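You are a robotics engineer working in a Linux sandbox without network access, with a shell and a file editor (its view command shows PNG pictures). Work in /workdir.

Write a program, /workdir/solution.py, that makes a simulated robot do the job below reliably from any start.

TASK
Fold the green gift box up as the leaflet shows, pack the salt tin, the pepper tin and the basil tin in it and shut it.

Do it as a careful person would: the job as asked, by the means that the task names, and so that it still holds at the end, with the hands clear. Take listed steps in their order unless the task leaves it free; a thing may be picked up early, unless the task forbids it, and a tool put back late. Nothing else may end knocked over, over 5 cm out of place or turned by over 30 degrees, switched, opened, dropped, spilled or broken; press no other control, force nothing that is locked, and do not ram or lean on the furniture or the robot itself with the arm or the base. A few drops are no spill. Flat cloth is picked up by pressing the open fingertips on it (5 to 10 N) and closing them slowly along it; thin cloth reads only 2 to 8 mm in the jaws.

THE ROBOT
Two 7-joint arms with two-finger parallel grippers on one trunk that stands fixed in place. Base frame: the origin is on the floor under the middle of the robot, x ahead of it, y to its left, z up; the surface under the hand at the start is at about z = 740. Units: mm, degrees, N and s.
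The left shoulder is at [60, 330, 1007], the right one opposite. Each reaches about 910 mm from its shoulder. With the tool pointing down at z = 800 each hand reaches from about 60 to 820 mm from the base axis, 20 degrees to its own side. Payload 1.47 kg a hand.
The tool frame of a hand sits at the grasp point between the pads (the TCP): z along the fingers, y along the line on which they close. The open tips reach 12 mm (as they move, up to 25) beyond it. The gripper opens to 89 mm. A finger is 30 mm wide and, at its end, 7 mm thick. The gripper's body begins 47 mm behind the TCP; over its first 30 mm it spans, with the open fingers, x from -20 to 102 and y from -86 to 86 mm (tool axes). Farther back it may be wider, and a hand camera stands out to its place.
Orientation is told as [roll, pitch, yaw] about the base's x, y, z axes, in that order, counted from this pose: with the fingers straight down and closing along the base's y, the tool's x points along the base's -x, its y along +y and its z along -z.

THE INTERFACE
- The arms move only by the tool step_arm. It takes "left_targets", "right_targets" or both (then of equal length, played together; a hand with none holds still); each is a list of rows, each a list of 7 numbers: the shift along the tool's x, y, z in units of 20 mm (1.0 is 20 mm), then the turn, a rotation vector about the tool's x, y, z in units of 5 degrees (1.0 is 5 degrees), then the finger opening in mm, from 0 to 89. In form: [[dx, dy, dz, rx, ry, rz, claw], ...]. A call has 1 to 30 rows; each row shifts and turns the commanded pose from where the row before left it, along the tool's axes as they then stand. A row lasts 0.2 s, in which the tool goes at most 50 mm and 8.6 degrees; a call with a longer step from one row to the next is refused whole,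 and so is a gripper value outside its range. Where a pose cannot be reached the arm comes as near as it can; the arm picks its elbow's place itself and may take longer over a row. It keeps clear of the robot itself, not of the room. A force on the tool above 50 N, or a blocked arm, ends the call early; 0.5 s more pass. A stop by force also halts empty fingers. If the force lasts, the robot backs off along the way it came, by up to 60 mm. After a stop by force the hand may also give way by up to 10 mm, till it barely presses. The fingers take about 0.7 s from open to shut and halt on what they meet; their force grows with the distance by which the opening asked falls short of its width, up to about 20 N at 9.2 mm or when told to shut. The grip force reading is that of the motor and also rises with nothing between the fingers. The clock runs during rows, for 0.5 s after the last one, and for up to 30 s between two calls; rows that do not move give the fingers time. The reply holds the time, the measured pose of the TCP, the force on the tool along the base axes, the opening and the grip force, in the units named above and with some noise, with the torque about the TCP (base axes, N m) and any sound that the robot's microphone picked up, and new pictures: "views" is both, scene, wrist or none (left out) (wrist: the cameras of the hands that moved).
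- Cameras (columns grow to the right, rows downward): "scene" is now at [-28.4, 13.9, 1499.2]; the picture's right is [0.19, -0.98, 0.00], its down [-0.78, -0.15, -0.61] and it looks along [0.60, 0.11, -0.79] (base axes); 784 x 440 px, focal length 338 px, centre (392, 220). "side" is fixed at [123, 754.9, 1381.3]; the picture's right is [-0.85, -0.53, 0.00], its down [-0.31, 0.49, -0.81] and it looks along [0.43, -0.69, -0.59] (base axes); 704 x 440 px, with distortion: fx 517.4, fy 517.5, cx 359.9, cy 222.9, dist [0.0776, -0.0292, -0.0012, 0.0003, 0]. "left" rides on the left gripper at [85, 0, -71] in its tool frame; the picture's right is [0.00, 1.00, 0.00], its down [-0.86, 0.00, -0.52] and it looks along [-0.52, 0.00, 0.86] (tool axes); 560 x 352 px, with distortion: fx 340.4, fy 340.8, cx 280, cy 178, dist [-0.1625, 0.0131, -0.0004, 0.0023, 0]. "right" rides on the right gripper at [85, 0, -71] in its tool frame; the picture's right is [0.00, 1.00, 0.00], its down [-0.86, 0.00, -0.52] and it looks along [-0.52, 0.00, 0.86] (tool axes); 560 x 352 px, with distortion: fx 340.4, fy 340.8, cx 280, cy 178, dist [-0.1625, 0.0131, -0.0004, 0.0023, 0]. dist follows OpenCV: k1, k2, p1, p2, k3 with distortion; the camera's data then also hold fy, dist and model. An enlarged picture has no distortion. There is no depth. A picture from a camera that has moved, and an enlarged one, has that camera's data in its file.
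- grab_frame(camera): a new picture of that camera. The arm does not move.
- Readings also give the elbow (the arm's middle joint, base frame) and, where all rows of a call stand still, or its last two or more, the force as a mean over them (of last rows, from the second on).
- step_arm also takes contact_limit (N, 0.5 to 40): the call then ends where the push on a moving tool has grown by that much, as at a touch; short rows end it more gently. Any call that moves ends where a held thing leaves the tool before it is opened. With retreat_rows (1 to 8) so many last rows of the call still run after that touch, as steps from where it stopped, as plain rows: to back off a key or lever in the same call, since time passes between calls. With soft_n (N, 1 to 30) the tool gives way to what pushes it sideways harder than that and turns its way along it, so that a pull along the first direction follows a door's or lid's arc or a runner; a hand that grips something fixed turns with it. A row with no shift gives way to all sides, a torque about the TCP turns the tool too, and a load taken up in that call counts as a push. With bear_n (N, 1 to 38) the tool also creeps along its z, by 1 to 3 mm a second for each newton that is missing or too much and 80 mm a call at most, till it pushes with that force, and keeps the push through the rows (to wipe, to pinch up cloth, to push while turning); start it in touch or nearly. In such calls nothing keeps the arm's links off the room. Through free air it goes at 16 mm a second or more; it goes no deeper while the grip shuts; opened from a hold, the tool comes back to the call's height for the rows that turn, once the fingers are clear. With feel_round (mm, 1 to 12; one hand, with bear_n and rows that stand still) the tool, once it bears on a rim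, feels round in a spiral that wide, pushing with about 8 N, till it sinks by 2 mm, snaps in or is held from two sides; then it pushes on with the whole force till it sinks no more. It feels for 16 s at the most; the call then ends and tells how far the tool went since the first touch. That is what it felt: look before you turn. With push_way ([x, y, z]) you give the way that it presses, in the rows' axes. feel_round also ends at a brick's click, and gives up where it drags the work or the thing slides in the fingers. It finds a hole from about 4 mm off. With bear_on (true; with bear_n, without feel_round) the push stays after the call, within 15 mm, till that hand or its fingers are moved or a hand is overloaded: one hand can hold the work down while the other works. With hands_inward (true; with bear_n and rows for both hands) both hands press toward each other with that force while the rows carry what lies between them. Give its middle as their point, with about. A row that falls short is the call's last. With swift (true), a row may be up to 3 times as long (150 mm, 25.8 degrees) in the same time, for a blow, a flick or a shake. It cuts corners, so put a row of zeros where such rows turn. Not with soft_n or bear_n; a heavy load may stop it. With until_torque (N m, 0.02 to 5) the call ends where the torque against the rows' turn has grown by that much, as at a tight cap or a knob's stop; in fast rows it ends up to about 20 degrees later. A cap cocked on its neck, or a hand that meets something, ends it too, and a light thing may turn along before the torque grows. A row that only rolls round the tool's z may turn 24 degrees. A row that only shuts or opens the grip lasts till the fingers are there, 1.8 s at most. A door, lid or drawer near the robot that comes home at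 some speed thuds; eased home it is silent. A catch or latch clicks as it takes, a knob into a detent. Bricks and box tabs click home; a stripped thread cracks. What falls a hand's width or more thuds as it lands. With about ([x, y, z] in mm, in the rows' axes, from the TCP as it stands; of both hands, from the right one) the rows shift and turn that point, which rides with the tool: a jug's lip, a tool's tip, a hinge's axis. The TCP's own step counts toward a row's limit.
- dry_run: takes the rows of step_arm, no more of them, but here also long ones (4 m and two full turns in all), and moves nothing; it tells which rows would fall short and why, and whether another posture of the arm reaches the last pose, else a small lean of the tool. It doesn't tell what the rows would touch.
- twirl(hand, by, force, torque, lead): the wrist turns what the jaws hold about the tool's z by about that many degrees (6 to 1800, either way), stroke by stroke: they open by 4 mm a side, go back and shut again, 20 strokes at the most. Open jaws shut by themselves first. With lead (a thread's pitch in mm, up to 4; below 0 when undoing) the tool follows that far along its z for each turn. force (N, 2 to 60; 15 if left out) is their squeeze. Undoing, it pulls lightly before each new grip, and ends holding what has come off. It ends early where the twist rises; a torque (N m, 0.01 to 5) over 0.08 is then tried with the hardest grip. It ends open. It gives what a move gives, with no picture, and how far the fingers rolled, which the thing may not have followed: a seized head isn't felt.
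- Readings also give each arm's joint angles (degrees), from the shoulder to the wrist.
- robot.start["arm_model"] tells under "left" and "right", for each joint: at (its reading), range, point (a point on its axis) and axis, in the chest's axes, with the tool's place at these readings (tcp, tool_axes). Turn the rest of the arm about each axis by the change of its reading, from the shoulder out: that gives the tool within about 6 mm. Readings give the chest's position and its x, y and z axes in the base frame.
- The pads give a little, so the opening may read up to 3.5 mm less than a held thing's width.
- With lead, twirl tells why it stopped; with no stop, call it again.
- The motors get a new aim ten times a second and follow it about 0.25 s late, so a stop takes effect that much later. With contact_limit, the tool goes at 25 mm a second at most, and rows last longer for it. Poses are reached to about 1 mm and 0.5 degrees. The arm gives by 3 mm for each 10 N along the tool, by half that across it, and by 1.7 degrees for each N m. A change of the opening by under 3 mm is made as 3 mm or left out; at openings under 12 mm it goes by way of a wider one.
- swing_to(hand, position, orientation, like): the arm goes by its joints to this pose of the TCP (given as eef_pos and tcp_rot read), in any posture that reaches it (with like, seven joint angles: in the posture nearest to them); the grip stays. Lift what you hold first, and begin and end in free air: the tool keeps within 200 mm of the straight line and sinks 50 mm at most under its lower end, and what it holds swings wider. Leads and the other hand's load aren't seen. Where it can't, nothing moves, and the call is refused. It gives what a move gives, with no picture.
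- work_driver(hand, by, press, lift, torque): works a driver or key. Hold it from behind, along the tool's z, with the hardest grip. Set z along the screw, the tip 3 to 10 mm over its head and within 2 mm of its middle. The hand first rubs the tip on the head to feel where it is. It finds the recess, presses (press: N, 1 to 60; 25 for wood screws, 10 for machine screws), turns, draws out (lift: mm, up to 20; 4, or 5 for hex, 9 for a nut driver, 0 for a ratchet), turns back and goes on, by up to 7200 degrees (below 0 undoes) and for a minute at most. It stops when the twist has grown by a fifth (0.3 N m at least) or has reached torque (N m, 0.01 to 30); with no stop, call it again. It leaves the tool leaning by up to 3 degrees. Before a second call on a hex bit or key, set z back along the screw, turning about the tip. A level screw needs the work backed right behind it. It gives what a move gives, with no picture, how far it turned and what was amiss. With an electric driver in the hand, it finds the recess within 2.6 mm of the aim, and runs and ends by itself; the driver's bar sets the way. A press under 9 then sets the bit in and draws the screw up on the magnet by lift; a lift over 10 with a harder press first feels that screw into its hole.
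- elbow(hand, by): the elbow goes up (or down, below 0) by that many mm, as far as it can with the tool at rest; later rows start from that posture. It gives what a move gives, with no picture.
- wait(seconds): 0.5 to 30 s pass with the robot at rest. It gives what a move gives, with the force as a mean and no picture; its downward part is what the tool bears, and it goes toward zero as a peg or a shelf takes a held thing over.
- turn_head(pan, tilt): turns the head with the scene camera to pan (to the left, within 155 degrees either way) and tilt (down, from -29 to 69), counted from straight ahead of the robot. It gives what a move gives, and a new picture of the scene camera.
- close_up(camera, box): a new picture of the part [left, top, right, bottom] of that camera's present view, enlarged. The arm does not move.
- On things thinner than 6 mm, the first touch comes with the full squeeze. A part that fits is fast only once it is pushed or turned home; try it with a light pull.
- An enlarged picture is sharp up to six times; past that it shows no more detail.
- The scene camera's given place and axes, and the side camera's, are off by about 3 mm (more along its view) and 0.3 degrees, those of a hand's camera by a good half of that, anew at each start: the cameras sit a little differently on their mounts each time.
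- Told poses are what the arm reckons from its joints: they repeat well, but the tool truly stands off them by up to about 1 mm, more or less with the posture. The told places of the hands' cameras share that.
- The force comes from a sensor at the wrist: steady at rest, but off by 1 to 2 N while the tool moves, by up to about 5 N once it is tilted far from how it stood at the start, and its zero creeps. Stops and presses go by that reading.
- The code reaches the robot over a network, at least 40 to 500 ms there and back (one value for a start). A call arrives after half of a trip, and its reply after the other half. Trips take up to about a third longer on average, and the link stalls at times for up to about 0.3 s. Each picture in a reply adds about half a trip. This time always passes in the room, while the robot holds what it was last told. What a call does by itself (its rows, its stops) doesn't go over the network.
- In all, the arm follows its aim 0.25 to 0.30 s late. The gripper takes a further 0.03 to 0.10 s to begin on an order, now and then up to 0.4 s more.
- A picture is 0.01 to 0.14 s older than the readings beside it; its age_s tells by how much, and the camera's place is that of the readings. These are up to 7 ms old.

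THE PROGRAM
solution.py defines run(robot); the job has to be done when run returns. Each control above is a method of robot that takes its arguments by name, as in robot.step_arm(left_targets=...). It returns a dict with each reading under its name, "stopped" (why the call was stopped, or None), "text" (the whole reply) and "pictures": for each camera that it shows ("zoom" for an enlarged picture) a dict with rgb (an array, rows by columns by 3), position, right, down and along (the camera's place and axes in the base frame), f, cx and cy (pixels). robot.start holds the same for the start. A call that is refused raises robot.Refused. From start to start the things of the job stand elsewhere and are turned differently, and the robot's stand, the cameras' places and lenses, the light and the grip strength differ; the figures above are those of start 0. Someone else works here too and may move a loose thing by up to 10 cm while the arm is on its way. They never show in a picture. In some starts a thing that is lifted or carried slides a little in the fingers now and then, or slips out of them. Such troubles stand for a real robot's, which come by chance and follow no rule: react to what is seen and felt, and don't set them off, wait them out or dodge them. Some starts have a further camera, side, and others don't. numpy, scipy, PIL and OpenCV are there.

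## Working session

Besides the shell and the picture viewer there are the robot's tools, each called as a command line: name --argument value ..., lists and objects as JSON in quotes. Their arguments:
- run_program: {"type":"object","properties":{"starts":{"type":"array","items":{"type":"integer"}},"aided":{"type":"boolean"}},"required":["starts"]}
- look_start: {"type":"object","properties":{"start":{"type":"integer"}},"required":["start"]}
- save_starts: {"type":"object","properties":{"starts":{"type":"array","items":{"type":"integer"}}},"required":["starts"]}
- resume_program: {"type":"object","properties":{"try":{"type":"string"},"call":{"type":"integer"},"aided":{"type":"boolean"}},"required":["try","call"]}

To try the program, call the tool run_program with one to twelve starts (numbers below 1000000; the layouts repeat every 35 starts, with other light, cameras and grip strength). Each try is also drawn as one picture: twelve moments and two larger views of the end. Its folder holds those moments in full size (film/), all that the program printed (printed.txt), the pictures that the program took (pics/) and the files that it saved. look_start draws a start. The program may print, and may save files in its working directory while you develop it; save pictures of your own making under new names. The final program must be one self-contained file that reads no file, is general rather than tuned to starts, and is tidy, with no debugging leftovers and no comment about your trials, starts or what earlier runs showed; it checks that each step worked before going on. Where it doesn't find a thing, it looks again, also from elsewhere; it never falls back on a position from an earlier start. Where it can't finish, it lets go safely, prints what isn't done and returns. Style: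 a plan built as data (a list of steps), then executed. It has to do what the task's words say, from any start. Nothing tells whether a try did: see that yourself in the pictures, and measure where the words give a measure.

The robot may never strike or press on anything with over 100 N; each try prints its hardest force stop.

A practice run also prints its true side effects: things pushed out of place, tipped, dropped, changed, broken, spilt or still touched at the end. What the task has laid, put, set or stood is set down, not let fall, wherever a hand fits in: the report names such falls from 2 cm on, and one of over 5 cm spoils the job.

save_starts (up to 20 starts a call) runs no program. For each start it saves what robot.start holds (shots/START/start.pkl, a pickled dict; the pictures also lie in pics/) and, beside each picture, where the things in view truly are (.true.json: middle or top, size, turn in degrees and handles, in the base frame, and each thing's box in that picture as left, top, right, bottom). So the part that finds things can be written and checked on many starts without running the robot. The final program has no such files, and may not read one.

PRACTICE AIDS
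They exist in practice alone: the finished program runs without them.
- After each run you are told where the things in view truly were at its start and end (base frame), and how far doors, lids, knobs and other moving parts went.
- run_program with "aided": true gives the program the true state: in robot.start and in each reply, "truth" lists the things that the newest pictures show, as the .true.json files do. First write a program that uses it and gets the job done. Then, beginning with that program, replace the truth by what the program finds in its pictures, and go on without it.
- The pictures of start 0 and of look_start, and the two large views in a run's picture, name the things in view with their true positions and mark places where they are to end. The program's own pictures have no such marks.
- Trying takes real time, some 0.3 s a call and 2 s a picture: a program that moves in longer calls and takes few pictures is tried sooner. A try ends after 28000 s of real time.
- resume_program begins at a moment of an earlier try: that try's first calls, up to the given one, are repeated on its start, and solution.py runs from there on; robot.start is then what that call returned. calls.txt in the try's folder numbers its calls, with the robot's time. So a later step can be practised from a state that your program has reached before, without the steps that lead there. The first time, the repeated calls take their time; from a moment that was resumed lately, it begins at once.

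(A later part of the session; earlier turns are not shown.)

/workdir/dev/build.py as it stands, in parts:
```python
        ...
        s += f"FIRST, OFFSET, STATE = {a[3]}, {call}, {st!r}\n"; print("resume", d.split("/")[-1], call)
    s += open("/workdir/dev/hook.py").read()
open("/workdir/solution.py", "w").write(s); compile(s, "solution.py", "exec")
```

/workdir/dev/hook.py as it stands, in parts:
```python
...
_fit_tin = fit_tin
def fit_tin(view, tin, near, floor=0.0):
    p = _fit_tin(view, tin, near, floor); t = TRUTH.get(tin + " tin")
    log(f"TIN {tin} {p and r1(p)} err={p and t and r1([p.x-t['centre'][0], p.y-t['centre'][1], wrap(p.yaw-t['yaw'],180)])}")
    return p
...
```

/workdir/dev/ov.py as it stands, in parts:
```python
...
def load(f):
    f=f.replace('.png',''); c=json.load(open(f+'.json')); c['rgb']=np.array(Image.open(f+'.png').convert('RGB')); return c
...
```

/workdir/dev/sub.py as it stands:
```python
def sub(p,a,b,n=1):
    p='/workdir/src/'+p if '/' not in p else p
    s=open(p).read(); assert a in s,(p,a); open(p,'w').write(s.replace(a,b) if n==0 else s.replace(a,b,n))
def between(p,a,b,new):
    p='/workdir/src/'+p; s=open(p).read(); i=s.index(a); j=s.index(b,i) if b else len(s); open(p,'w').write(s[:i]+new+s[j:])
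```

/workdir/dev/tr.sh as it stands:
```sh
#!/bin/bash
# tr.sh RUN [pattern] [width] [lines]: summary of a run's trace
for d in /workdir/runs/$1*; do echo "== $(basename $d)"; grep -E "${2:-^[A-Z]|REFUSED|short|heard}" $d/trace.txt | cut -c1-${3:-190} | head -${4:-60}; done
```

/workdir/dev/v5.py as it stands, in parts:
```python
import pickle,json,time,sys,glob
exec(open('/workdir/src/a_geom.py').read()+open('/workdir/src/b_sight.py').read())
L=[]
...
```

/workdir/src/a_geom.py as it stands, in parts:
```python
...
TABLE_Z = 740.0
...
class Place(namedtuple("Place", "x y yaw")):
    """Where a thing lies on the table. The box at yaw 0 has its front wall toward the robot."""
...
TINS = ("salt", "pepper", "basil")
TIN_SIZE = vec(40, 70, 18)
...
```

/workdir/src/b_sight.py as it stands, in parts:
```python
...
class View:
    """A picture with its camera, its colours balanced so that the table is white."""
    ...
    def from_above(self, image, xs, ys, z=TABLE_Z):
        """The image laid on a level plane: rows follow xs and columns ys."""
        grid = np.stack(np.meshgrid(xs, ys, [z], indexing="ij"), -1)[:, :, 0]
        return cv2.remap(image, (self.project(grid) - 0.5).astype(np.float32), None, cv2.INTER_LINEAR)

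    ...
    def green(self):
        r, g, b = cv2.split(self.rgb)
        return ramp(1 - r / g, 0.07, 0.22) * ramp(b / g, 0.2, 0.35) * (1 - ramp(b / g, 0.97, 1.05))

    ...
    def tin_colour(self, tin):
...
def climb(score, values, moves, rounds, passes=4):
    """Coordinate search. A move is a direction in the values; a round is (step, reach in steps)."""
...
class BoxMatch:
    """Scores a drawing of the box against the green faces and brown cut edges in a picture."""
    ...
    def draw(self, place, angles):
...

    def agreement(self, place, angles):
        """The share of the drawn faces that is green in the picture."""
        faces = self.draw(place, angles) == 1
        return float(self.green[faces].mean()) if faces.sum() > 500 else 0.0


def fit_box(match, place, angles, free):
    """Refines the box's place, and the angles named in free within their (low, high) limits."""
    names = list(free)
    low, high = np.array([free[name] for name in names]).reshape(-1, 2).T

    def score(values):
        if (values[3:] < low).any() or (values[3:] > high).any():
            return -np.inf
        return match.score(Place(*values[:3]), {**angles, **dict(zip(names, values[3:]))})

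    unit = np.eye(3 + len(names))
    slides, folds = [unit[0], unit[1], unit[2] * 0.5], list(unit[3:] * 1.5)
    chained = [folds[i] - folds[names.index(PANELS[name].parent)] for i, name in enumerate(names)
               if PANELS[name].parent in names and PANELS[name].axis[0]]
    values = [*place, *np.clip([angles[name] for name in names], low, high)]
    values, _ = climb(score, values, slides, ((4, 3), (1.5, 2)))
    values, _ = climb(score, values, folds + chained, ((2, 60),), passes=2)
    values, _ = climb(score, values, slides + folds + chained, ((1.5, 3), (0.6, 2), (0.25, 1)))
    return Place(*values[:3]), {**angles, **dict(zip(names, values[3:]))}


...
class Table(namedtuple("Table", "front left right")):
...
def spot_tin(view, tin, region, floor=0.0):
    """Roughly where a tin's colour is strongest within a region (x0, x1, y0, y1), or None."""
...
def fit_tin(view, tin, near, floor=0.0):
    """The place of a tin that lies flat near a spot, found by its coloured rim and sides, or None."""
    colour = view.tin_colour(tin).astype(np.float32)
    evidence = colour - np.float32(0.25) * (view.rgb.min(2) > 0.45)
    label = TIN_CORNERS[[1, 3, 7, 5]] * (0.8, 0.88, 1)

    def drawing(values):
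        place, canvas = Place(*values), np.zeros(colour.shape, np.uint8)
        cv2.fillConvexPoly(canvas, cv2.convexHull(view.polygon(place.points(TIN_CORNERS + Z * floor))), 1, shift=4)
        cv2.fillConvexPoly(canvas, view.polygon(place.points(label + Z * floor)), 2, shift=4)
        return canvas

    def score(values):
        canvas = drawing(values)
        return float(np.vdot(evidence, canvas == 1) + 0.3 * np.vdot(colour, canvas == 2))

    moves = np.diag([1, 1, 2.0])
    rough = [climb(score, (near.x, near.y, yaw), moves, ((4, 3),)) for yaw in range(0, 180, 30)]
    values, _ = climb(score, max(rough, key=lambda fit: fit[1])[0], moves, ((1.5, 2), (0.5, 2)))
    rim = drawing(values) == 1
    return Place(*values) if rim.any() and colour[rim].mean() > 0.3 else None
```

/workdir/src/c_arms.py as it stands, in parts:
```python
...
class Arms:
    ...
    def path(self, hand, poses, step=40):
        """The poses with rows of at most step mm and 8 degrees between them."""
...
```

```bash
cd /workdir; dev/tr.sh 067 "" 200 70
```

```text
== 067_start5
STEP 12 latch the right side (call 301) table=[288.0, 468.0, -482.0]
  [314] t=677.3 press_home/press R p=[499, -87, 780] F=[-3, -4, 18] g=9.6 q=[-39, 50, 74, 134, -104, 55, -76]  heard: click, click | lfe=90 lbe=90 lo=90 lt=88 li=93 rfe=90 rbe=90 ro=90 rt=80 ri=100 @4
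LOOK [328] [490.0, -2.7, 0.0] err=[-0.0, 0.3, 0.0] li=-16/-16? 0.4s
STEP 13 fold the lid's right wing (call 328) table=[288.0, 468.0, -482.0]
LOOK [347] [489.4, -2.7, 0.5] err=[0.4, 0.3, 0.5] li=-16/-16? rw=91/90 0.5s
STEP 14 fold the lid's left wing (call 347) table=[288.0, 468.0, -482.0]
LOOK [366] [488.7, -2.9, 0.6] err=[0.7, 0.1, 0.6] li=-15/-16? lw=90/89 rw=90/90 0.6s
STEP 15 fold the tuck flap (call 366) table=[288.0, 468.0, -482.0]
LOOK [387] [491.1, -3.5, 0.8] err=[1.1, 0.5, 0.8] li=-15/-19? tu=59/64? lw=90/89 rw=91/90 0.8s
STEP 16 pack the salt tin (call 387) table=[288.0, 468.0, -482.0]
TIN salt [365.0, 280.0, 0.0] err=[-1.0, -2.0, 0.0]
TIN pepper [339.0, -324.0, 0.0] err=[2.0, 0.0, 0.0]
TIN basil [599.0, -262.5, 136.0] err=[0.0, 0.5, 0.0]
TIN salt [367.5, 280.5, 0.0] err=[1.5, -1.5, 0.0]
LOOK [415] [490.6, -2.6, 0.5] err=[0.6, 0.4, 0.5] li=-15/-19? tu=59/64? lw=89/89 rw=91/90 0.6s
STEP 17 pack the pepper tin (call 416) table=[288.0, 468.0, -482.0]
TIN pepper [339.0, -324.0, 0.0] err=[2.0, 0.0, 0.0]
TIN basil [599.0, -262.5, 136.0] err=[0.0, 0.5, 0.0]
  [420] dry_run (row 2: the arm would meet the robot's body; short by 88.0 mm and 0.0 degrees; another posture of the arm reac
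TIN pepper [337.0, -322.5, 0.0] err=[0.0, 1.5, 0.0]
TIN pepper [345.5, -320.0, 0.0] err=[1.5, 1.0, 0.0]
LOOK [459] [490.6, -2.4, 0.5] err=[0.6, 0.6, 0.5] li=-15/-19? tu=59/64? lw=90/89 rw=91/90 0.4s
STEP 18 pack the basil tin (call 460) table=[288.0, 468.0, -482.0]
TIN basil [599.0, -262.5, 136.0] err=[0.0, 0.5, 0.0]
TIN basil [580.0, -263.0, 46.0] err=[-19.0, 0.0, -90.0]
LOOK [474] [490.6, -2.4, 0.5] err=[0.6, 0.6, 0.5] li=-15/-19? tu=59/64? lw=90/89 rw=91/90 0.4s
TIN basil [599.0, -261.5, 136.0] err=[0.0, 1.5, 0.0]
TIN basil [600.5, -262.0, 136.0] err=[1.5, 1.0, 0.0]
LOOK [507] [631.0, -10.0, 85.0] err=[141.0, -7.0, 84.9] li=-13/-19? tu=65/64? lw=101/89 rw=103/90 3.0s
LOOK [525] [627.8, -10.0, 83.2] err=[137.9, -7.0, 83.2] li=-12/-19? tu=67/66? lw=109/89 rw=107/90 3.5s
LOOK [543] [627.3, -11.6, 71.0] err=[137.3, -8.6, 70.9] li=-6/-18? tu=78/66? lw=121/89 rw=102/90 4.3s
FAILED
```

View /workdir/runs/067_start5/film.png

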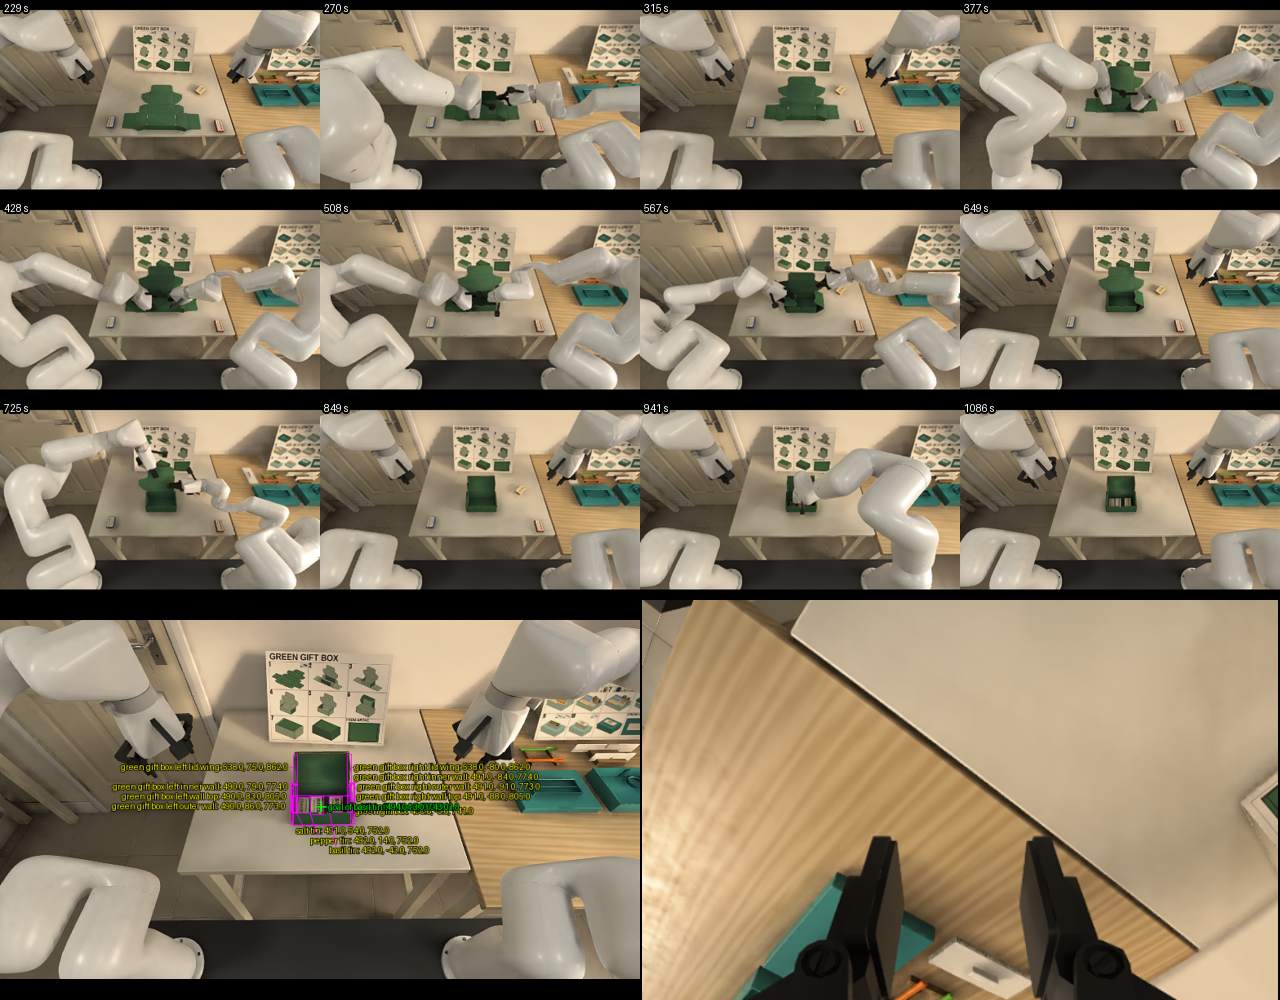

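```bash
cd /workdir; awk '/^STEP 18/{f=1} f' runs/067_start5/trace.txt | cut -c1-150 | head -52; ls runs/067_start5/pics | tail -42 | grep png | tr '\n' ' '; cat dev/ov.py dev/mont.py
```

```text
STEP 18 pack the basil tin (call 460) table=[288.0, 468.0, -482.0]
  [461] close_up
  [462] close_up
TIN basil [599.0, -262.5, 136.0] err=[0.0, 0.5, 0.0]
  [463] dry_run
  [464] t=961.2 pick_tin/approach R p=[580, -244, 940] F=[0, 0, 0] g=60.0 q=[-54, 25, 76, 112, -40, 62, -97]  | fr=90 ba=91 li=-19 tu=64 lt=86 lw=89 r
  [465] t=962.6 pick_tin/approach R p=[580, -244, 867] F=[0, 0, 0] g=60.0 q=[-47, 31, 67, 116, -50, 56, -90]  | fr=90 ba=91 li=-19 tu=64 lt=86 lw=89 r
  [466] t=963.9 hand_view/wait L p=[440, 340, 1020] F=[0, 0, 0] g=0.0 R p=[580, -244, 867] F=[0, 0, 0] g=60.0  | fr=90 ba=91 li=-19 tu=64 lt=86 lw=89 
  [467] grab_frame
TIN basil [580.0, -263.0, 46.0] err=[-19.0, 0.0, -90.0]
  [468] t=967.7 take/approach R p=[588, -255, 799] F=[0, 0, 0] g=60.0 q=[-25, 40, 43, 100, -36, 65, -12]  | fr=90 ba=91 li=-19 tu=64 lbe=90 lt=86 lw=8
  [469] t=969.7 take/slide_on R p=[586, -258, 781] F=[0, 0, 0] g=60.0 q=[-25, 42, 43, 101, -38, 63, -11] stopped in row 2 (right hand): the force on t
  [470] t=971.7 let_go R p=[597, -244, 865] F=[0, 0, 0] g=60.0 q=[-24, 36, 46, 94, -32, 73, -15]  | fr=90 ba=91 li=-19 tu=64 lbe=90 lt=86 lw=89 rfe=90
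  [471] t=973.3 rest/lift R p=[598, -245, 1020] F=[0, 0, -1] g=60.0 q=[-22, 29, 47, 77, -26, 94, -21]  | ba=91 li=-19 tu=64 lfe=90 lo=90 lt=86 lw=89 r
  [472] t=976.3 rest R p=[440, -340, 1021] F=[0, 0, -1] g=60.0 q=[-44, -24, 36, 126, 15, 74, -145]  | tu=64 lfe=90 lbe=90 lo=90 lt=86 li=93 lw=89 rfe=
  [473] t=979.1 rest R p=[440, -340, 1020] F=[0, 0, 0] g=60.0 q=[-107, 43, 124, 125, -35, 84, -100]  | tu=64 lfe=90 lbe=90 lo=90 lt=86 li=93 lw=89 rfe
  [474] close_up
LOOK [474] [490.6, -2.4, 0.5] err=[0.6, 0.6, 0.5] li=-15/-19? tu=59/64? lw=90/89 rw=91/90 0.4s
  [475] close_up
  [476] close_up
  [477] close_up
TIN basil [599.0, -261.5, 136.0] err=[0.0, 1.5, 0.0]
  [478] dry_run
  [479] t=983.5 pick_tin/approach R p=[580, -243, 940] F=[0, 0, 0] g=60.0 q=[-53, 25, 75, 111, -40, 63, -97]  | fr=90 ba=91 li=-19 tu=64 lo=90 lt=86 l
  [480] t=984.9 pick_tin/approach R p=[580, -244, 867] F=[0, 0, 0] g=60.0 q=[-47, 31, 67, 116, -50, 56, -90]  | fr=90 ba=91 li=-19 tu=64 lbe=90 lt=86 
  [481] t=986.2 hand_view/wait L p=[440, 340, 1020] F=[0, 0, 0] g=0.0 R p=[580, -244, 867] F=[0, 0, 0] g=60.0  | fr=90 ba=91 li=-19 tu=64 lbe=90 lt=86
  [482] grab_frame
TIN basil [600.5, -262.0, 136.0] err=[1.5, 1.0, 0.0]
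  [483] t=988.1 take/approach R p=[592, -254, 799] F=[0, 0, 0] g=60.0 q=[-40, 39, 57, 115, -58, 50, -86]  | fr=90 ba=91 li=-19 tu=64 lbe=90 lt=86 lw=8
  [484] t=990.1 take/slide_on R p=[597, -258, 770] F=[0, 0, 0] g=60.0 q=[-38, 42, 52, 114, -62, 48, -84]  | fr=90 ba=91 li=-19 tu=64 lbe=90 lt=86 lw=8
  [485] t=992.0 slide_on/grip R p=[597, -258, 770] F=[0, 0, 0] g=40.0 q=[-38, 42, 53, 114, -62, 48, -84]  | fr=90 ba=91 li=-19 tu=64 lbe=90 lt=86 lw=8
  [486] t=993.4 slide_on/wait L p=[440, 340, 1020] F=[0, 0, 0] g=0.0 R p=[597, -258, 770] F=[0, 0, 0] g=40.0  | fr=90 ba=91 li=-19 tu=64 lbe=90 lt=86 
  [487] t=994.8 pack_tin/pick_tin R p=[596, -258, 804] F=[0, 0, -1] g=40.0 q=[-41, 39, 58, 114, -58, 51, -86]  | fr=90 ba=91 li=-19 tu=64 lbe=90 lt=86
  [488] t=997.0 pack_tin/approach R p=[464, -210, 852] F=[0, 0, 0] g=40.0 q=[-76, 26, 97, 141, -55, 47, -120]  | fr=90 ba=91 li=-19 tu=64 lt=86 li=93 
  [489] t=999.6 pack_tin R p=[484, -40, 817] F=[0, 0, -1] g=40.0 q=[-18, 35, 62, 119, -58, 54, -102]  | fr=90 ba=91 li=-19 lfe=90 lo=90 lt=86 li=93 rf
  [490] t=1000.8 pack_tin/set_down R p=[487, -40, 792] F=[0, 0, -1] g=40.0 q=[-16, 38, 58, 118, -62, 52, -100]  | fr=90 ba=91 li=-19 lfe=90 lo=90 lt=8
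  [491] t=1002.5 pack_tin/set_down R p=[488, -40, 781] F=[0, 0, -1] g=40.0 q=[-14, 39, 57, 118, -63, 52, -99] stopped in row 1 (right hand): the force
  [492] t=1004.1 set_down/grip R p=[488, -40, 781] F=[0, 0, 0] g=46.1 q=[-14, 39, 57, 118, -63, 52, -99]  | fr=90 ba=91 li=-19 lfe=90 lo=90 lt=86 li=9
  [493] t=1005.5 pack_tin/set_down R p=[487, -41, 806] F=[0, 0, 0] g=46.1 q=[-17, 36, 60, 119, -59, 53, -102]  | fr=90 ba=91 li=-19 lfe=90 lo=90 lt=86
  [494] t=1008.3 pack_tin R p=[464, -210, 852] F=[0, 0, 0] g=46.1 q=[-77, 24, 98, 142, -52, 44, -122]  | fr=90 ba=91 li=-19 tu=64 lt=86 li=93 lw=89 rf
  [495] t=1010.1 rest/lift R p=[465, -211, 1020] F=[0, 0, 0] g=46.1 q=[-90, 35, 125, 126, -43, 75, -130]  | fr=90 ba=91 li=-19 tu=64 lo=90 lt=86 lw=89
  [496] t=1012.4 rest R p=[441, -341, 1019] F=[0, 0, 0] g=46.1 q=[-109, 40, 124, 125, -33, 82, -102]  | tu=64 lfe=90 lbe=90 lo=90 lt=86 li=93 lw=89 rf
  [497] t=1013.5 rest R p=[440, -340, 1020] F=[0, 0, 0] g=46.1 q=[-106, 43, 123, 125, -35, 84, -100]  | tu=64 lfe=90 lbe=90 lo=90 lt=86 li=93 lw=89 rf
  [498] close_up
  [499] close_up
  [500] close_up
  [501] close_up
  [502] close_up
  [503] t=1020.3 sightings/other_views L p=[330, 60, 1040] F=[0, 0, 0] g=88.8 q=[-53, 48, 123, 121, -39, 91, -89]  | fr=90 li=-19 tu=64 lfe=90 lbe=90 
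  [504] t=1021.6 hand_view/wait L p=[330, 60, 1040] F=[0, 0, 0] g=88.8 R p=[440, -340, 1020] F=[0, 0, 0] g=46.1  | fr=90 li=-19 tu=64 lfe=90 lbe=90 lo
  [505] grab_frame
  [506] t=1024.5 other_views/rest L p=[440, 341, 1020] F=[0, 0, 0] g=88.8 q=[-89, 64, 122, 122, -50, 100, -86]  | lfe=90 lbe=90 lo=90 lt=86 li=93 lw=8
554_zoom.png 555_zoom.png 556_zoom.png 557_zoom.png 558_zoom.png 561_left.png 564_zoom.png 572_zoom.png 573_zoom.png 574_zoom.png 575_zoom.png 577_zoom.png 580_left.png 583_zoom.png 591_zoom.png 592_zoom.png 593_zoom.png 594_zoom.png 595_zoom.png 598_left.png 601_zoom.png import glob,json,pickle,time,sys
exec("".join(open(f).read() for f in sorted(glob.glob('/workdir/src/*.py'))))
from PIL import Image
def load(f):
    f=f.replace('.png',''); c=json.load(open(f+'.json')); c['rgb']=np.array(Image.open(f+'.png').convert('RGB')); return c
def overlay(pic,match,place,angles,col=(255,0,255)):
    im=pic['rgb'].copy() if isinstance(pic,dict) else pic
    for name,(turn,shift) in panel_frames(place,angles).items():
        cv2.polylines(im,[match.view.polygon(PANELS[name].outline@turn.T+shift)],True,col,1,cv2.LINE_AA,shift=4)
    return im
import sys
from PIL import Image, ImageDraw
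out=sys.argv[1]; cols=int(sys.argv[2]); fs=sys.argv[3:]
ims=[Image.open(f).convert('RGB') for f in fs]
w=max(i.width for i in ims); h=max(i.height for i in ims)
sc=min(1,1900/(w*cols)); w=int(w*sc); h=int(h*sc)
W=Image.new('RGB',(w*cols,h*((len(ims)+cols-1)//cols)))
for i,im in enumerate(ims):
    im=im.resize((int(im.width*sc),int(im.height*sc)),Image.LANCZOS); ImageDraw.Draw(im).text((4,2),fs[i].split('/')[-1],fill=(255,255,0))
    W.paste(im,((i%cols)*w,(i//cols)*h))
W.save(out)
```

```bash
cd /workdir; ls runs/067_start5/pics | grep png | tr '\n' ' '; P=runs/067_start5/pics; python3 dev/mont.py /tmp/m.png 2 $(ls $P/*right.png | tail -2) $P/554_zoom.png $P/561_left.png
```

```text
348_zoom.png 349_scene.png 377_zoom.png 397_zoom.png 417_zoom.png 440_zoom.png 441_zoom.png 442_zoom.png 443_zoom.png 444_zoom.png 449_left.png 468_zoom.png 469_zoom.png 470_zoom.png 471_zoom.png 473_zoom.png 478_right.png 494_right.png 514_zoom.png 515_zoom.png 516_zoom.png 517_zoom.png 522_right.png 529_zoom.png 530_zoom.png 531_zoom.png 532_zoom.png 537_right.png 554_zoom.png 555_zoom.png 556_zoom.png 557_zoom.png 558_zoom.png 561_left.png 564_zoom.png 572_zoom.png 573_zoom.png 574_zoom.png 575_zoom.png 577_zoom.png 580_left.png 583_zoom.png 591_zoom.png 592_zoom.png 593_zoom.png 594_zoom.png 595_zoom.png 598_left.png 601_zoom.png 
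```

View /tmp/m.png

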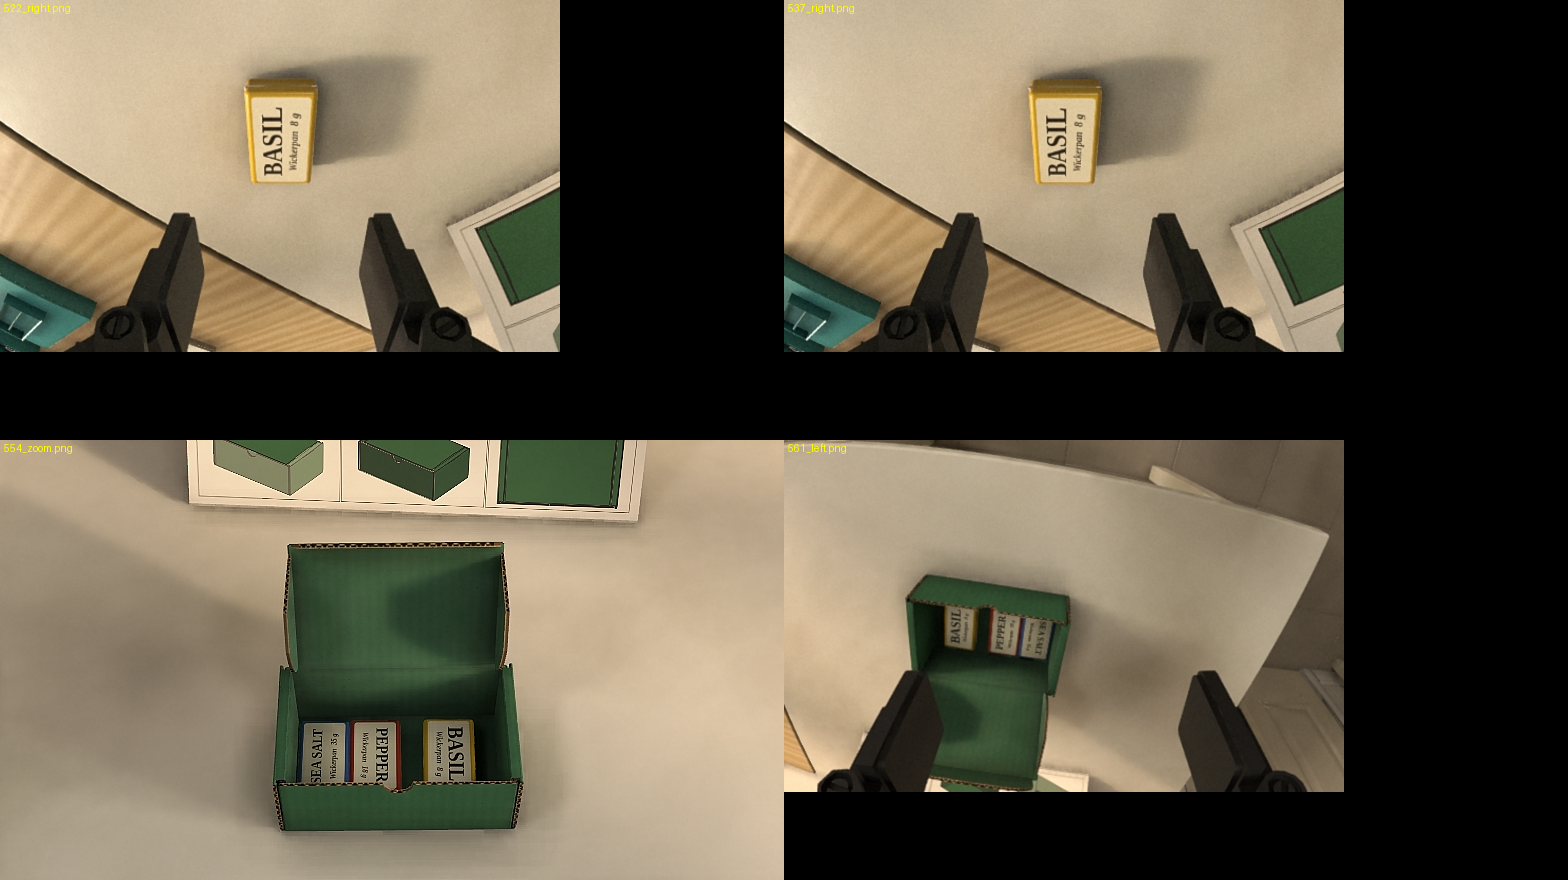

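```bash
cd /workdir; python3 - <<'E'
import sys; sys.path.insert(0,'dev')
from sub import *
between('b_sight.py','    def agreement','def fit_box','''    def agreement(self, place, angles):
        """How much greener the picture is just inside the drawing's outline than just outside it."""
        body = (self.draw(place, angles) > 0).astype(np.uint8)
        size = np.sqrt(body.sum())
        depth = (cv2.distanceTransform(body, cv2.DIST_L2, 3) - cv2.distanceTransform(1 - body, cv2.DIST_L2, 3))
        inside, outside = ((sign * depth > 0.015 * size) & (sign * depth < 0.06 * size) for sign in (1, -1))
        if size < 40 or not outside.any():
            return 0.0
        return float(self.green[inside].mean() - self.green[outside].mean())


''')
between('b_sight.py','    moves = np.diag([1, 1, 2.0])','    rim = drawing','''    def on_top(image, reach):
        offsets = np.arange(-reach, reach + 1.0)
        return view.from_above(image, near.x + offsets, near.y + offsets, TABLE_Z + TIN_SIZE[2])

    def slid(yaw):
        pattern = on_top(np.float32(drawing((near.x, near.y, yaw)) == 1), 65)
        _, best, _, (column, row) = cv2.minMaxLoc(cv2.matchTemplate(on_top(evidence, 100), pattern, cv2.TM_CCORR))
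        return best, (near.x + row - 35, near.y + column - 35, yaw)

    values, _ = climb(score, max(map(slid, range(0, 180, 5)))[1], np.diag([1, 1, 2.0]), ((1.5, 2), (0.5, 2)))
''')
sub('b_sight.py','def fit_tin(view, tin, near, floor=0.0):','def fit_tin(view, tin, near):')
sub('b_sight.py','TIN_CORNERS + Z * floor','TIN_CORNERS'); sub('b_sight.py','label + Z * floor','label')
sub('dev/hook.py','def fit_tin(view, tin, near, floor=0.0):\n    p = _fit_tin(view, tin, near, floor)','def fit_tin(view, tin, near):\n    p = _fit_tin(view, tin, near)')
E
cat >> dev/ov.py <<'E'
def run_pics(run):
    """call number -> picture file, for a run with a trace"""
    d=glob.glob(f'/workdir/runs/{run}*')[0]
    calls=[int(m[1]) for l in open(d+'/trace.txt') for m in [re.match(r'\s+\[(\d+)\] (close_up|grab_frame|turn_head)(?! REF)',l)] if m]
    fs=sorted(glob.glob(d+'/pics/*.png'),key=lambda f:int(f.split('/')[-1].split('_')[0]))
    return d,dict(zip(calls[::-1],fs[::-1]))
E
python3 - <<'E'
exec(open('/workdir/dev/ov.py').read())
for run in ('065_start5','066','067'):
    d,P=run_pics(run); L=pickle.load(open(d+'/looks.pkl','rb'))
    for l in L:
        c=max(k for k in P if k<=l['call']); f=P[c]
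        v=View(load(f),*l['err']) if 'zoom' in f else View(load(f))
        m=BoxMatch(v); print(run,l['call'],f.split('/')[-1],'fit %.2f'%m.agreement(Place(*l['place']),l['angles']),'true %.2f'%m.agreement(Place(*l['tp']),{**l['angles'],**l['ta']}), 'off8 %.2f'%m.agreement(Place(*(np.array(l['tp'])+(6,6,0))),{**l['angles'],**l['ta']}), np.round(np.array(l['place'])-l['tp']))
l=L[-4]; print(BoxMatch(View(load(d+'/pics/554_zoom'),*l['err'])).agreement(Place(*l['place']),l['angles']))
for n in (522,537):
    v=View(load(d+f'/pics/{n}_right')); t=time.time(); s=spot_tin(v,'basil',(470,730,-390,-130)); print(s,fit_tin(v,'basil',s),time.time()-t)
E
ls dev/v*.py; head -30 dev/v5.py
```

```text
065_start5 8 010_zoom.png fit 1.00 true 0.90 off8 0.60 [-6. -6.  1.]
065_start5 54 067_zoom.png fit 1.00 true 0.90 off8 0.59 [-7. -6.  1.]
065_start5 70 086_zoom.png fit 1.00 true 0.89 off8 0.58 [-7. -5.  1.]
065_start5 91 113_zoom.png fit 1.00 true 0.90 off8 0.57 [-6. -4.  1.]
065_start5 104 128_zoom.png fit 1.00 true 1.00 off8 0.90 [ 1. -0. -0.]
065_start5 122 150_zoom.png fit 0.99 true 1.00 off8 0.87 [ 0. -1. -0.]
065_start5 151 183_zoom.png fit 0.99 true 0.99 off8 0.90 [ 0. -1.  1.]
065_start5 165 199_zoom.png fit 0.99 true 0.99 off8 0.89 [ 1. -1.  0.]
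065_start5 189 225_zoom.png fit 0.32 true 0.16 off8 0.15 [  86.  -10. -180.]
066 155 188_zoom.png fit 0.99 true 1.00 off8 0.85 [ 0. -0. -0.]
066 185 221_zoom.png fit 0.91 true 0.91 off8 0.80 [-0. -0.  0.]
066 215 254_zoom.png fit 0.91 true 0.91 off8 0.79 [0. 1. 0.]
066 242 283_zoom.png fit 0.90 true 0.90 off8 0.76 [0. 1. 0.]
066 276 320_zoom.png fit 0.99 true 0.99 off8 0.74 [-1. -0.  1.]
066 300 345_zoom.png fit 0.88 true 0.88 off8 0.68 [-1.  0. -0.]
066 339 386_zoom.png fit 0.88 true 0.87 off8 0.70 [-0.  1. -0.]
067 328 377_zoom.png fit 0.88 true 0.88 off8 0.70 [-0.  0.  0.]
067 347 397_zoom.png fit 0.87 true 0.85 off8 0.73 [0. 0. 0.]
067 366 417_zoom.png fit 0.84 true 0.83 off8 0.60 [1. 0. 1.]
067 387 440_zoom.png fit 0.94 true 0.90 off8 0.63 [1. 0. 1.]
067 415 468_zoom.png fit 0.93 true 0.89 off8 0.62 [1. 0. 1.]
067 459 514_zoom.png fit 0.93 true 0.89 off8 0.63 [1. 1. 1.]
067 474 529_zoom.png fit 0.93 true 0.89 off8 0.63 [1. 1. 1.]
067 507 561_left.png fit 0.31 true 0.64 off8 0.48 [141.  -7.  85.]
067 525 580_left.png fit 0.26 true 0.64 off8 0.48 [138.  -7.  83.]
067 543 598_left.png fit 0.24 true 0.63 off8 0.46 [137.  -9.  71.]
0.9342116713523865
Place(x=np.float64(582.0), y=np.float64(-244.0), yaw=0) Place(x=np.float64(600.0), y=np.float64(-261.5), yaw=np.float64(136.0)) 0.2342684268951416
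Place(x=np.float64(582.0), y=np.float64(-244.0), yaw=0) Place(x=np.float64(599.5), y=np.float64(-261.0), yaw=np.float64(136.0)) 0.2142925262451172
dev/v1.py
dev/v2.py
dev/v3.py
dev/v4.py
dev/v5.py
import pickle,json,time,sys,glob
exec(open('/workdir/src/a_geom.py').read()+open('/workdir/src/b_sight.py').read())
L=[]
for s in range(20):
    S=pickle.load(open(f'shots/{s}/start.pkl','rb')); T={}
    for f in glob.glob(f'shots/{s}/pics/*.true.json'):
        j=json.load(open(f))
        for t in (j if isinstance(j,list) else j['things']): T[t['name']]=t
    b=T['green gift box']; p=Place(*b['centre'][:2],wrap(b['yaw']+90)); tb=find_table(View(S['pictures']['scene']))
    o=[]
    for sv in (1,-1):
        P=p.points([(153,73*sv,0),(-153,-73*sv,0)]); P=P[np.argsort(-P[:,1])]
        o.append((int(norm(P[0,:2]-(60,330))),int(norm(P[1,:2]-(60,-330))),int(P[:,0].min()-tb.front),int(P[0,1]-P[1,1])))
    tins={k[:-4]:Place(*t['centre'][:2],t['yaw']) for k,t in T.items() if k.endswith(' tin')}
    lf=T.get('leaflet'); rim=p.points(BLANK_RIM)
    print(s,[int(x) for x in tb],int(p.yaw),o,[int(norm(vec(t.x,abs(t.y))-(60,330))) for t in tins.values()],int(rim[:,0].max()-tb.front),lf and (lf['centre'][0]-tb.front,lf['yaw'],lf['size']))
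    L.append((tuple(tb),tuple(p),{k:tuple(v) for k,v in tins.items()}))
pickle.dump(L,open('dev/layouts.pkl','wb'))
```

```bash
cd /workdir; python3 - <<'E'
exec(open('/workdir/dev/ov.py').read())
d,P=run_pics('067'); L=pickle.load(open(d+'/looks.pkl','rb')); l=L[-4]; pl=Place(*l['place']); x,y,_=pl
ims=[]
for n in (440,468,514,554):
    v=View(load(d+f'/pics/{n}_zoom'),*l['err']); o=[]
    for tin in TINS:
        xs,ys=np.arange(x-55,x+55,2.),np.arange(y-85,y+85,2.)
        s=v.from_above(v.tin_colour(tin),xs,ys,TABLE_Z+11.6); w=cv2.GaussianBlur(s,(0,0),12,borderType=cv2.BORDER_CONSTANT).max()
        xs,ys=np.arange(x-5,x+50,1.),np.arange(y-76,y+76,1.)
        s=v.from_above(v.tin_colour(tin),xs,ys,TABLE_Z+20.6); o.append((tin,round(float(w),3),int(s.sum())))
    print(n,o); ims.append(cv2.resize(np.clip(v.from_above(v.rgb,np.arange(x+70,x-70,-.5),np.arange(y+100,y-100,-.5),TABLE_Z+20.6)*200,0,255).astype(np.uint8),None,fx=1,fy=1))
Image.fromarray(np.hstack(ims)).save('/tmp/m.png')
E
```

```text
440 [('salt', 0.0, 0), ('pepper', 0.0, 0), ('basil', 0.0, 0)]
468 [('salt', 0.071, 263), ('pepper', 0.0, 0), ('basil', 0.0, 0)]
514 [('salt', 0.065, 245), ('pepper', 0.054, 234), ('basil', 0.0, 0)]
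554 [('salt', 0.057, 218), ('pepper', 0.044, 207), ('basil', 0.074, 305)]
```

View /tmp/m.png

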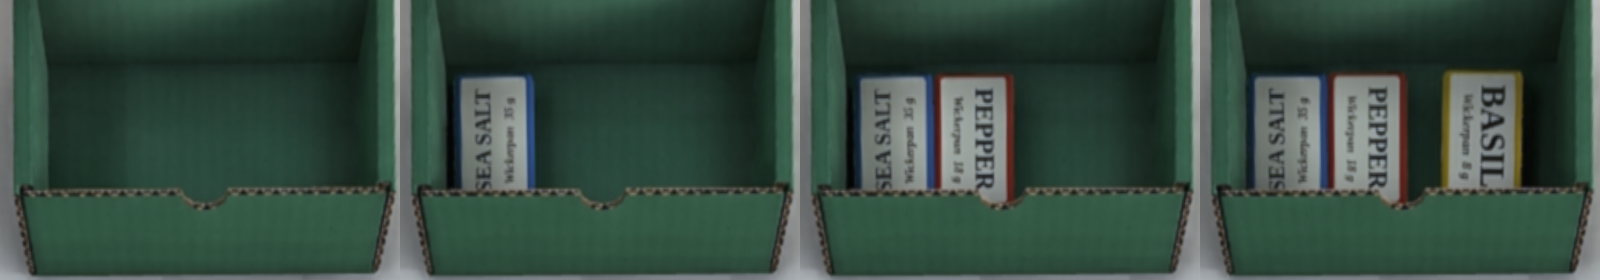

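```bash
cd /workdir; awk '/^STEP 16/{f=1} /^STEP 18/{f=0} f' runs/067_start5/trace.txt | grep -E "pack_tin|set_down|park" | sed 's/|.*@/@/' | cut -c1-170; cat dev/s_tin.py
```

```text
  [401] t=865.8 pack_tin/pick_tin L p=[362, 281, 805] F=[0, 0, 0] g=40.0 q=[-101, 78, 99, 164, -89, 76, -115]  @490,-4,0
  [402] t=867.5 pack_tin/approach L p=[460, 206, 853] F=[0, 0, -1] g=40.0 q=[-71, 72, 101, 140, -82, 79, -108]  @490,-4,0
  [403] t=870.4 pack_tin L p=[484, 21, 818] F=[0, 0, 0] g=40.0 q=[-31, 68, 86, 118, -85, 77, -92]  @490,-4,0
  [404] t=871.6 pack_tin/set_down L p=[487, 21, 793] F=[0, 0, 0] g=40.0 q=[-30, 70, 83, 118, -87, 74, -91]  @490,-4,0
  [405] t=873.6 pack_tin/set_down L p=[488, 21, 772] F=[0, 0, 0] g=40.0 q=[-29, 71, 81, 118, -90, 73, -91] stopped in row 1 (left hand): the force on the tool changed  @4
  [406] t=875.2 set_down/grip L p=[488, 21, 772] F=[0, 0, 0] g=46.1 q=[-29, 71, 81, 118, -90, 73, -91]  @490,-4,0
  [407] t=876.7 pack_tin/set_down L p=[488, 22, 797] F=[0, 0, 0] g=46.1 q=[-30, 69, 84, 118, -86, 75, -92]  @490,-4,0
  [408] t=878.7 pack_tin L p=[488, -14, 809] F=[0, 0, 0] g=0.0 q=[-24, 70, 84, 112, -85, 77, -91]  @490,-4,0
  [409] t=880.8 pack_tin L p=[488, -15, 776] F=[0, 0, 0] g=0.0 q=[-23, 71, 80, 112, -88, 74, -90]  @490,-4,0
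  [410] t=882.9 pack_tin L p=[487, 15, 776] F=[0, 0, 0] g=0.0 q=[-28, 71, 81, 117, -89, 73, -91]  @490,-3,0
  [411] t=886.2 pack_tin L p=[460, 200, 856] F=[0, 0, 0] g=0.0 q=[-70, 71, 101, 140, -81, 78, -107]  @490,-3,0
  [429] t=908.0 park_tin/pick_tin R p=[338, -322, 802] F=[0, 0, -1] g=40.0 q=[-109, 62, 102, 161, -69, 68, -130]  @490,-3,0
  [430] t=909.0 pack_tin/park_tin R p=[343, -321, 802] F=[0, 0, -1] g=40.0 q=[-108, 61, 101, 160, -69, 67, -130]  @490,-3,0
  [431] t=910.0 park_tin/set_down R p=[344, -322, 787] F=[0, 0, -1] g=40.0 q=[-106, 60, 97, 160, -72, 65, -129]  @490,-3,0
  [432] t=912.0 park_tin/set_down R p=[343, -321, 767] F=[0, 0, 0] g=40.0 q=[-104, 59, 92, 160, -76, 62, -127] stopped in row 1 (right hand): the force on the tool change
  [433] t=914.4 set_down/grip R p=[343, -322, 767] F=[0, 0, 0] g=60.0 q=[-104, 59, 92, 160, -76, 62, -127]  @490,-3,0
  [434] t=915.8 park_tin/set_down R p=[343, -323, 792] F=[0, 0, 0] g=60.0 q=[-107, 60, 99, 160, -71, 66, -129]  @490,-3,0
  [435] t=917.0 park_tin/lift R p=[343, -322, 860] F=[0, 0, 0] g=60.0 q=[-111, 65, 115, 157, -58, 76, -133]  @490,-3,0
  [445] t=931.2 pack_tin/pick_tin R p=[339, -320, 805] F=[0, 0, -1] g=40.0 q=[-151, 29, 139, 174, -47, 23, -147]  @490,-3,0
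  [446] t=933.1 pack_tin/approach R p=[464, -213, 853] F=[0, 0, -1] g=40.0 q=[-117, 7, 133, 147, -18, 28, -149]  @490,-3,0
  [447] t=936.1 pack_tin R p=[484, -6, 817] F=[0, 0, -1] g=40.0 q=[-112, -21, 151, 123, 4, 29, -143]  @490,-3,0
  [448] t=937.3 pack_tin/set_down R p=[488, -7, 793] F=[0, 0, -1] g=40.0 q=[-114, -25, 153, 122, 7, 26, -145]  @490,-3,0
  [449] t=939.4 pack_tin/set_down R p=[487, -6, 772] F=[-1, 0, 0] g=40.0 q=[-115, -28, 154, 122, 9, 23, -146] stopped in row 1 (right hand): the force on the tool changed
  [450] t=941.0 set_down/grip R p=[487, -6, 772] F=[0, 0, 0] g=46.1 q=[-115, -28, 154, 122, 9, 23, -146]  @490,-3,0
  [451] t=942.4 pack_tin/set_down R p=[487, -7, 797] F=[0, 0, 0] g=46.1 q=[-113, -24, 152, 122, 7, 27, -145]  @490,-3,0
  [452] t=943.8 pack_tin R p=[488, -39, 809] F=[0, 0, 0] g=0.0 q=[-109, -23, 146, 123, 1, 32, -141]  @490,-3,0
  [453] t=946.0 pack_tin R p=[488, -39, 776] F=[0, 0, 0] g=0.0 q=[-110, -27, 148, 124, 4, 27, -143]  @490,-3,0
  [454] t=947.6 pack_tin R p=[487, -24, 776] F=[0, 0, 0] g=0.0 q=[-115, -26, 153, 125, 10, 22, -148]  @490,-3,0
  [455] t=951.0 pack_tin R p=[464, -232, 856] F=[0, 0, 0] g=0.0 q=[-120, 9, 133, 148, -19, 28, -152]  @490,-3,0
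def tin_move(b,h,name,to,yaw_to=0):
    t=b.truth[name]; c=V(*t['centre']); mid=-SIDE[h]*30
    yaw=(t['yaw']-mid+90)%180-90+mid
    R=rpy(0,0,yaw); p=V(c[0],c[1],740+5+ext(40))
    over(b,h,(p,R,65),130); b.go(h,(None,None,30),(None,),(None,)); up(b,h,90)
    R=rpy(0,0,yaw_to); b.go(h,(V(*to,830),R),(V(*to,p[2]),R)); b.go(h,(None,None,60),(None,)); up(b,h,120)
def tin_pick(b,h,name,lean=12):
    t=b.truth[name]; c=V(*t['centre']); mid=-SIDE[h]*60
    yaw=(t['yaw']-mid+90)%180-90+mid
    R=rot(Z,yaw)@rpy(0,-lean,0); p=tcp(V(c[0],c[1],740+3+16*sind(lean)),R,40)
    over(b,h,(p,R,65),130); F0=b.force(h); b.go(h,(None,None,30),(None,),(None,)); up(b,h,130); b.call('wait',seconds=.6)
    print(name,b.last[h+'_finger_gap'],b.force(h)-F0)
def tin_put(b,h,cB,u,v=2,lean=12,side=0):
    f=Fr(b,h,cB); R=f.R(0,-side,-lean); p=tcp(f.P(u,v,2.6+3+16*sind(lean)),R,40)
    b.go(h,(p+f.D(210-u,-25,80),R),(p+f.D(0,-25,80),)); b.go(h,(p+f.D(0,-3,45),),(p+Z*8,),step=20); b.go(h,(p-Z*2,),contact_limit=2); f.log('put')
    b.go(h,(None,None,46),(None,),(None,)); b.go(h,(p+Z*25,),step=12); b.go(h,(p+f.D(0,-3,45),),(p+f.D(0,-25,80),)); f.log('up')
def tin_push(b,h,cB,u0,u1,v=2,lean=12):
    f=Fr(b,h,cB); R=f.R(0,0,-lean); P=lambda u,z:f.at((u+6.5,v,z),R,0)
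    b.go(h,(P(u0,85)[0]+f.D(0,-20,0),R,0)); b.go(h,P(u0,50),P(u0,12),step=20); f.log('down'); b.go(h,P(u1,12),step=8); f.log('pushed'); b.go(h,P(u1+4,12),P(u1+4,50),(P(u1,85)[0]+f.D(0,-20,0),))
def tins(b):
    c,B=boxframe(b)
    print([(k[:4],np.round((V(*t['centre'])-c)@B).tolist(),round(t['yaw'])) for k,t in b.truth.items() if 'tin' in k])

def leave(b,h,cB):
    f=Fr(b,h,cB); b.go(h,(b.cmd[h][0]+f.D(150,-20,20),)); rest(b,h)
```

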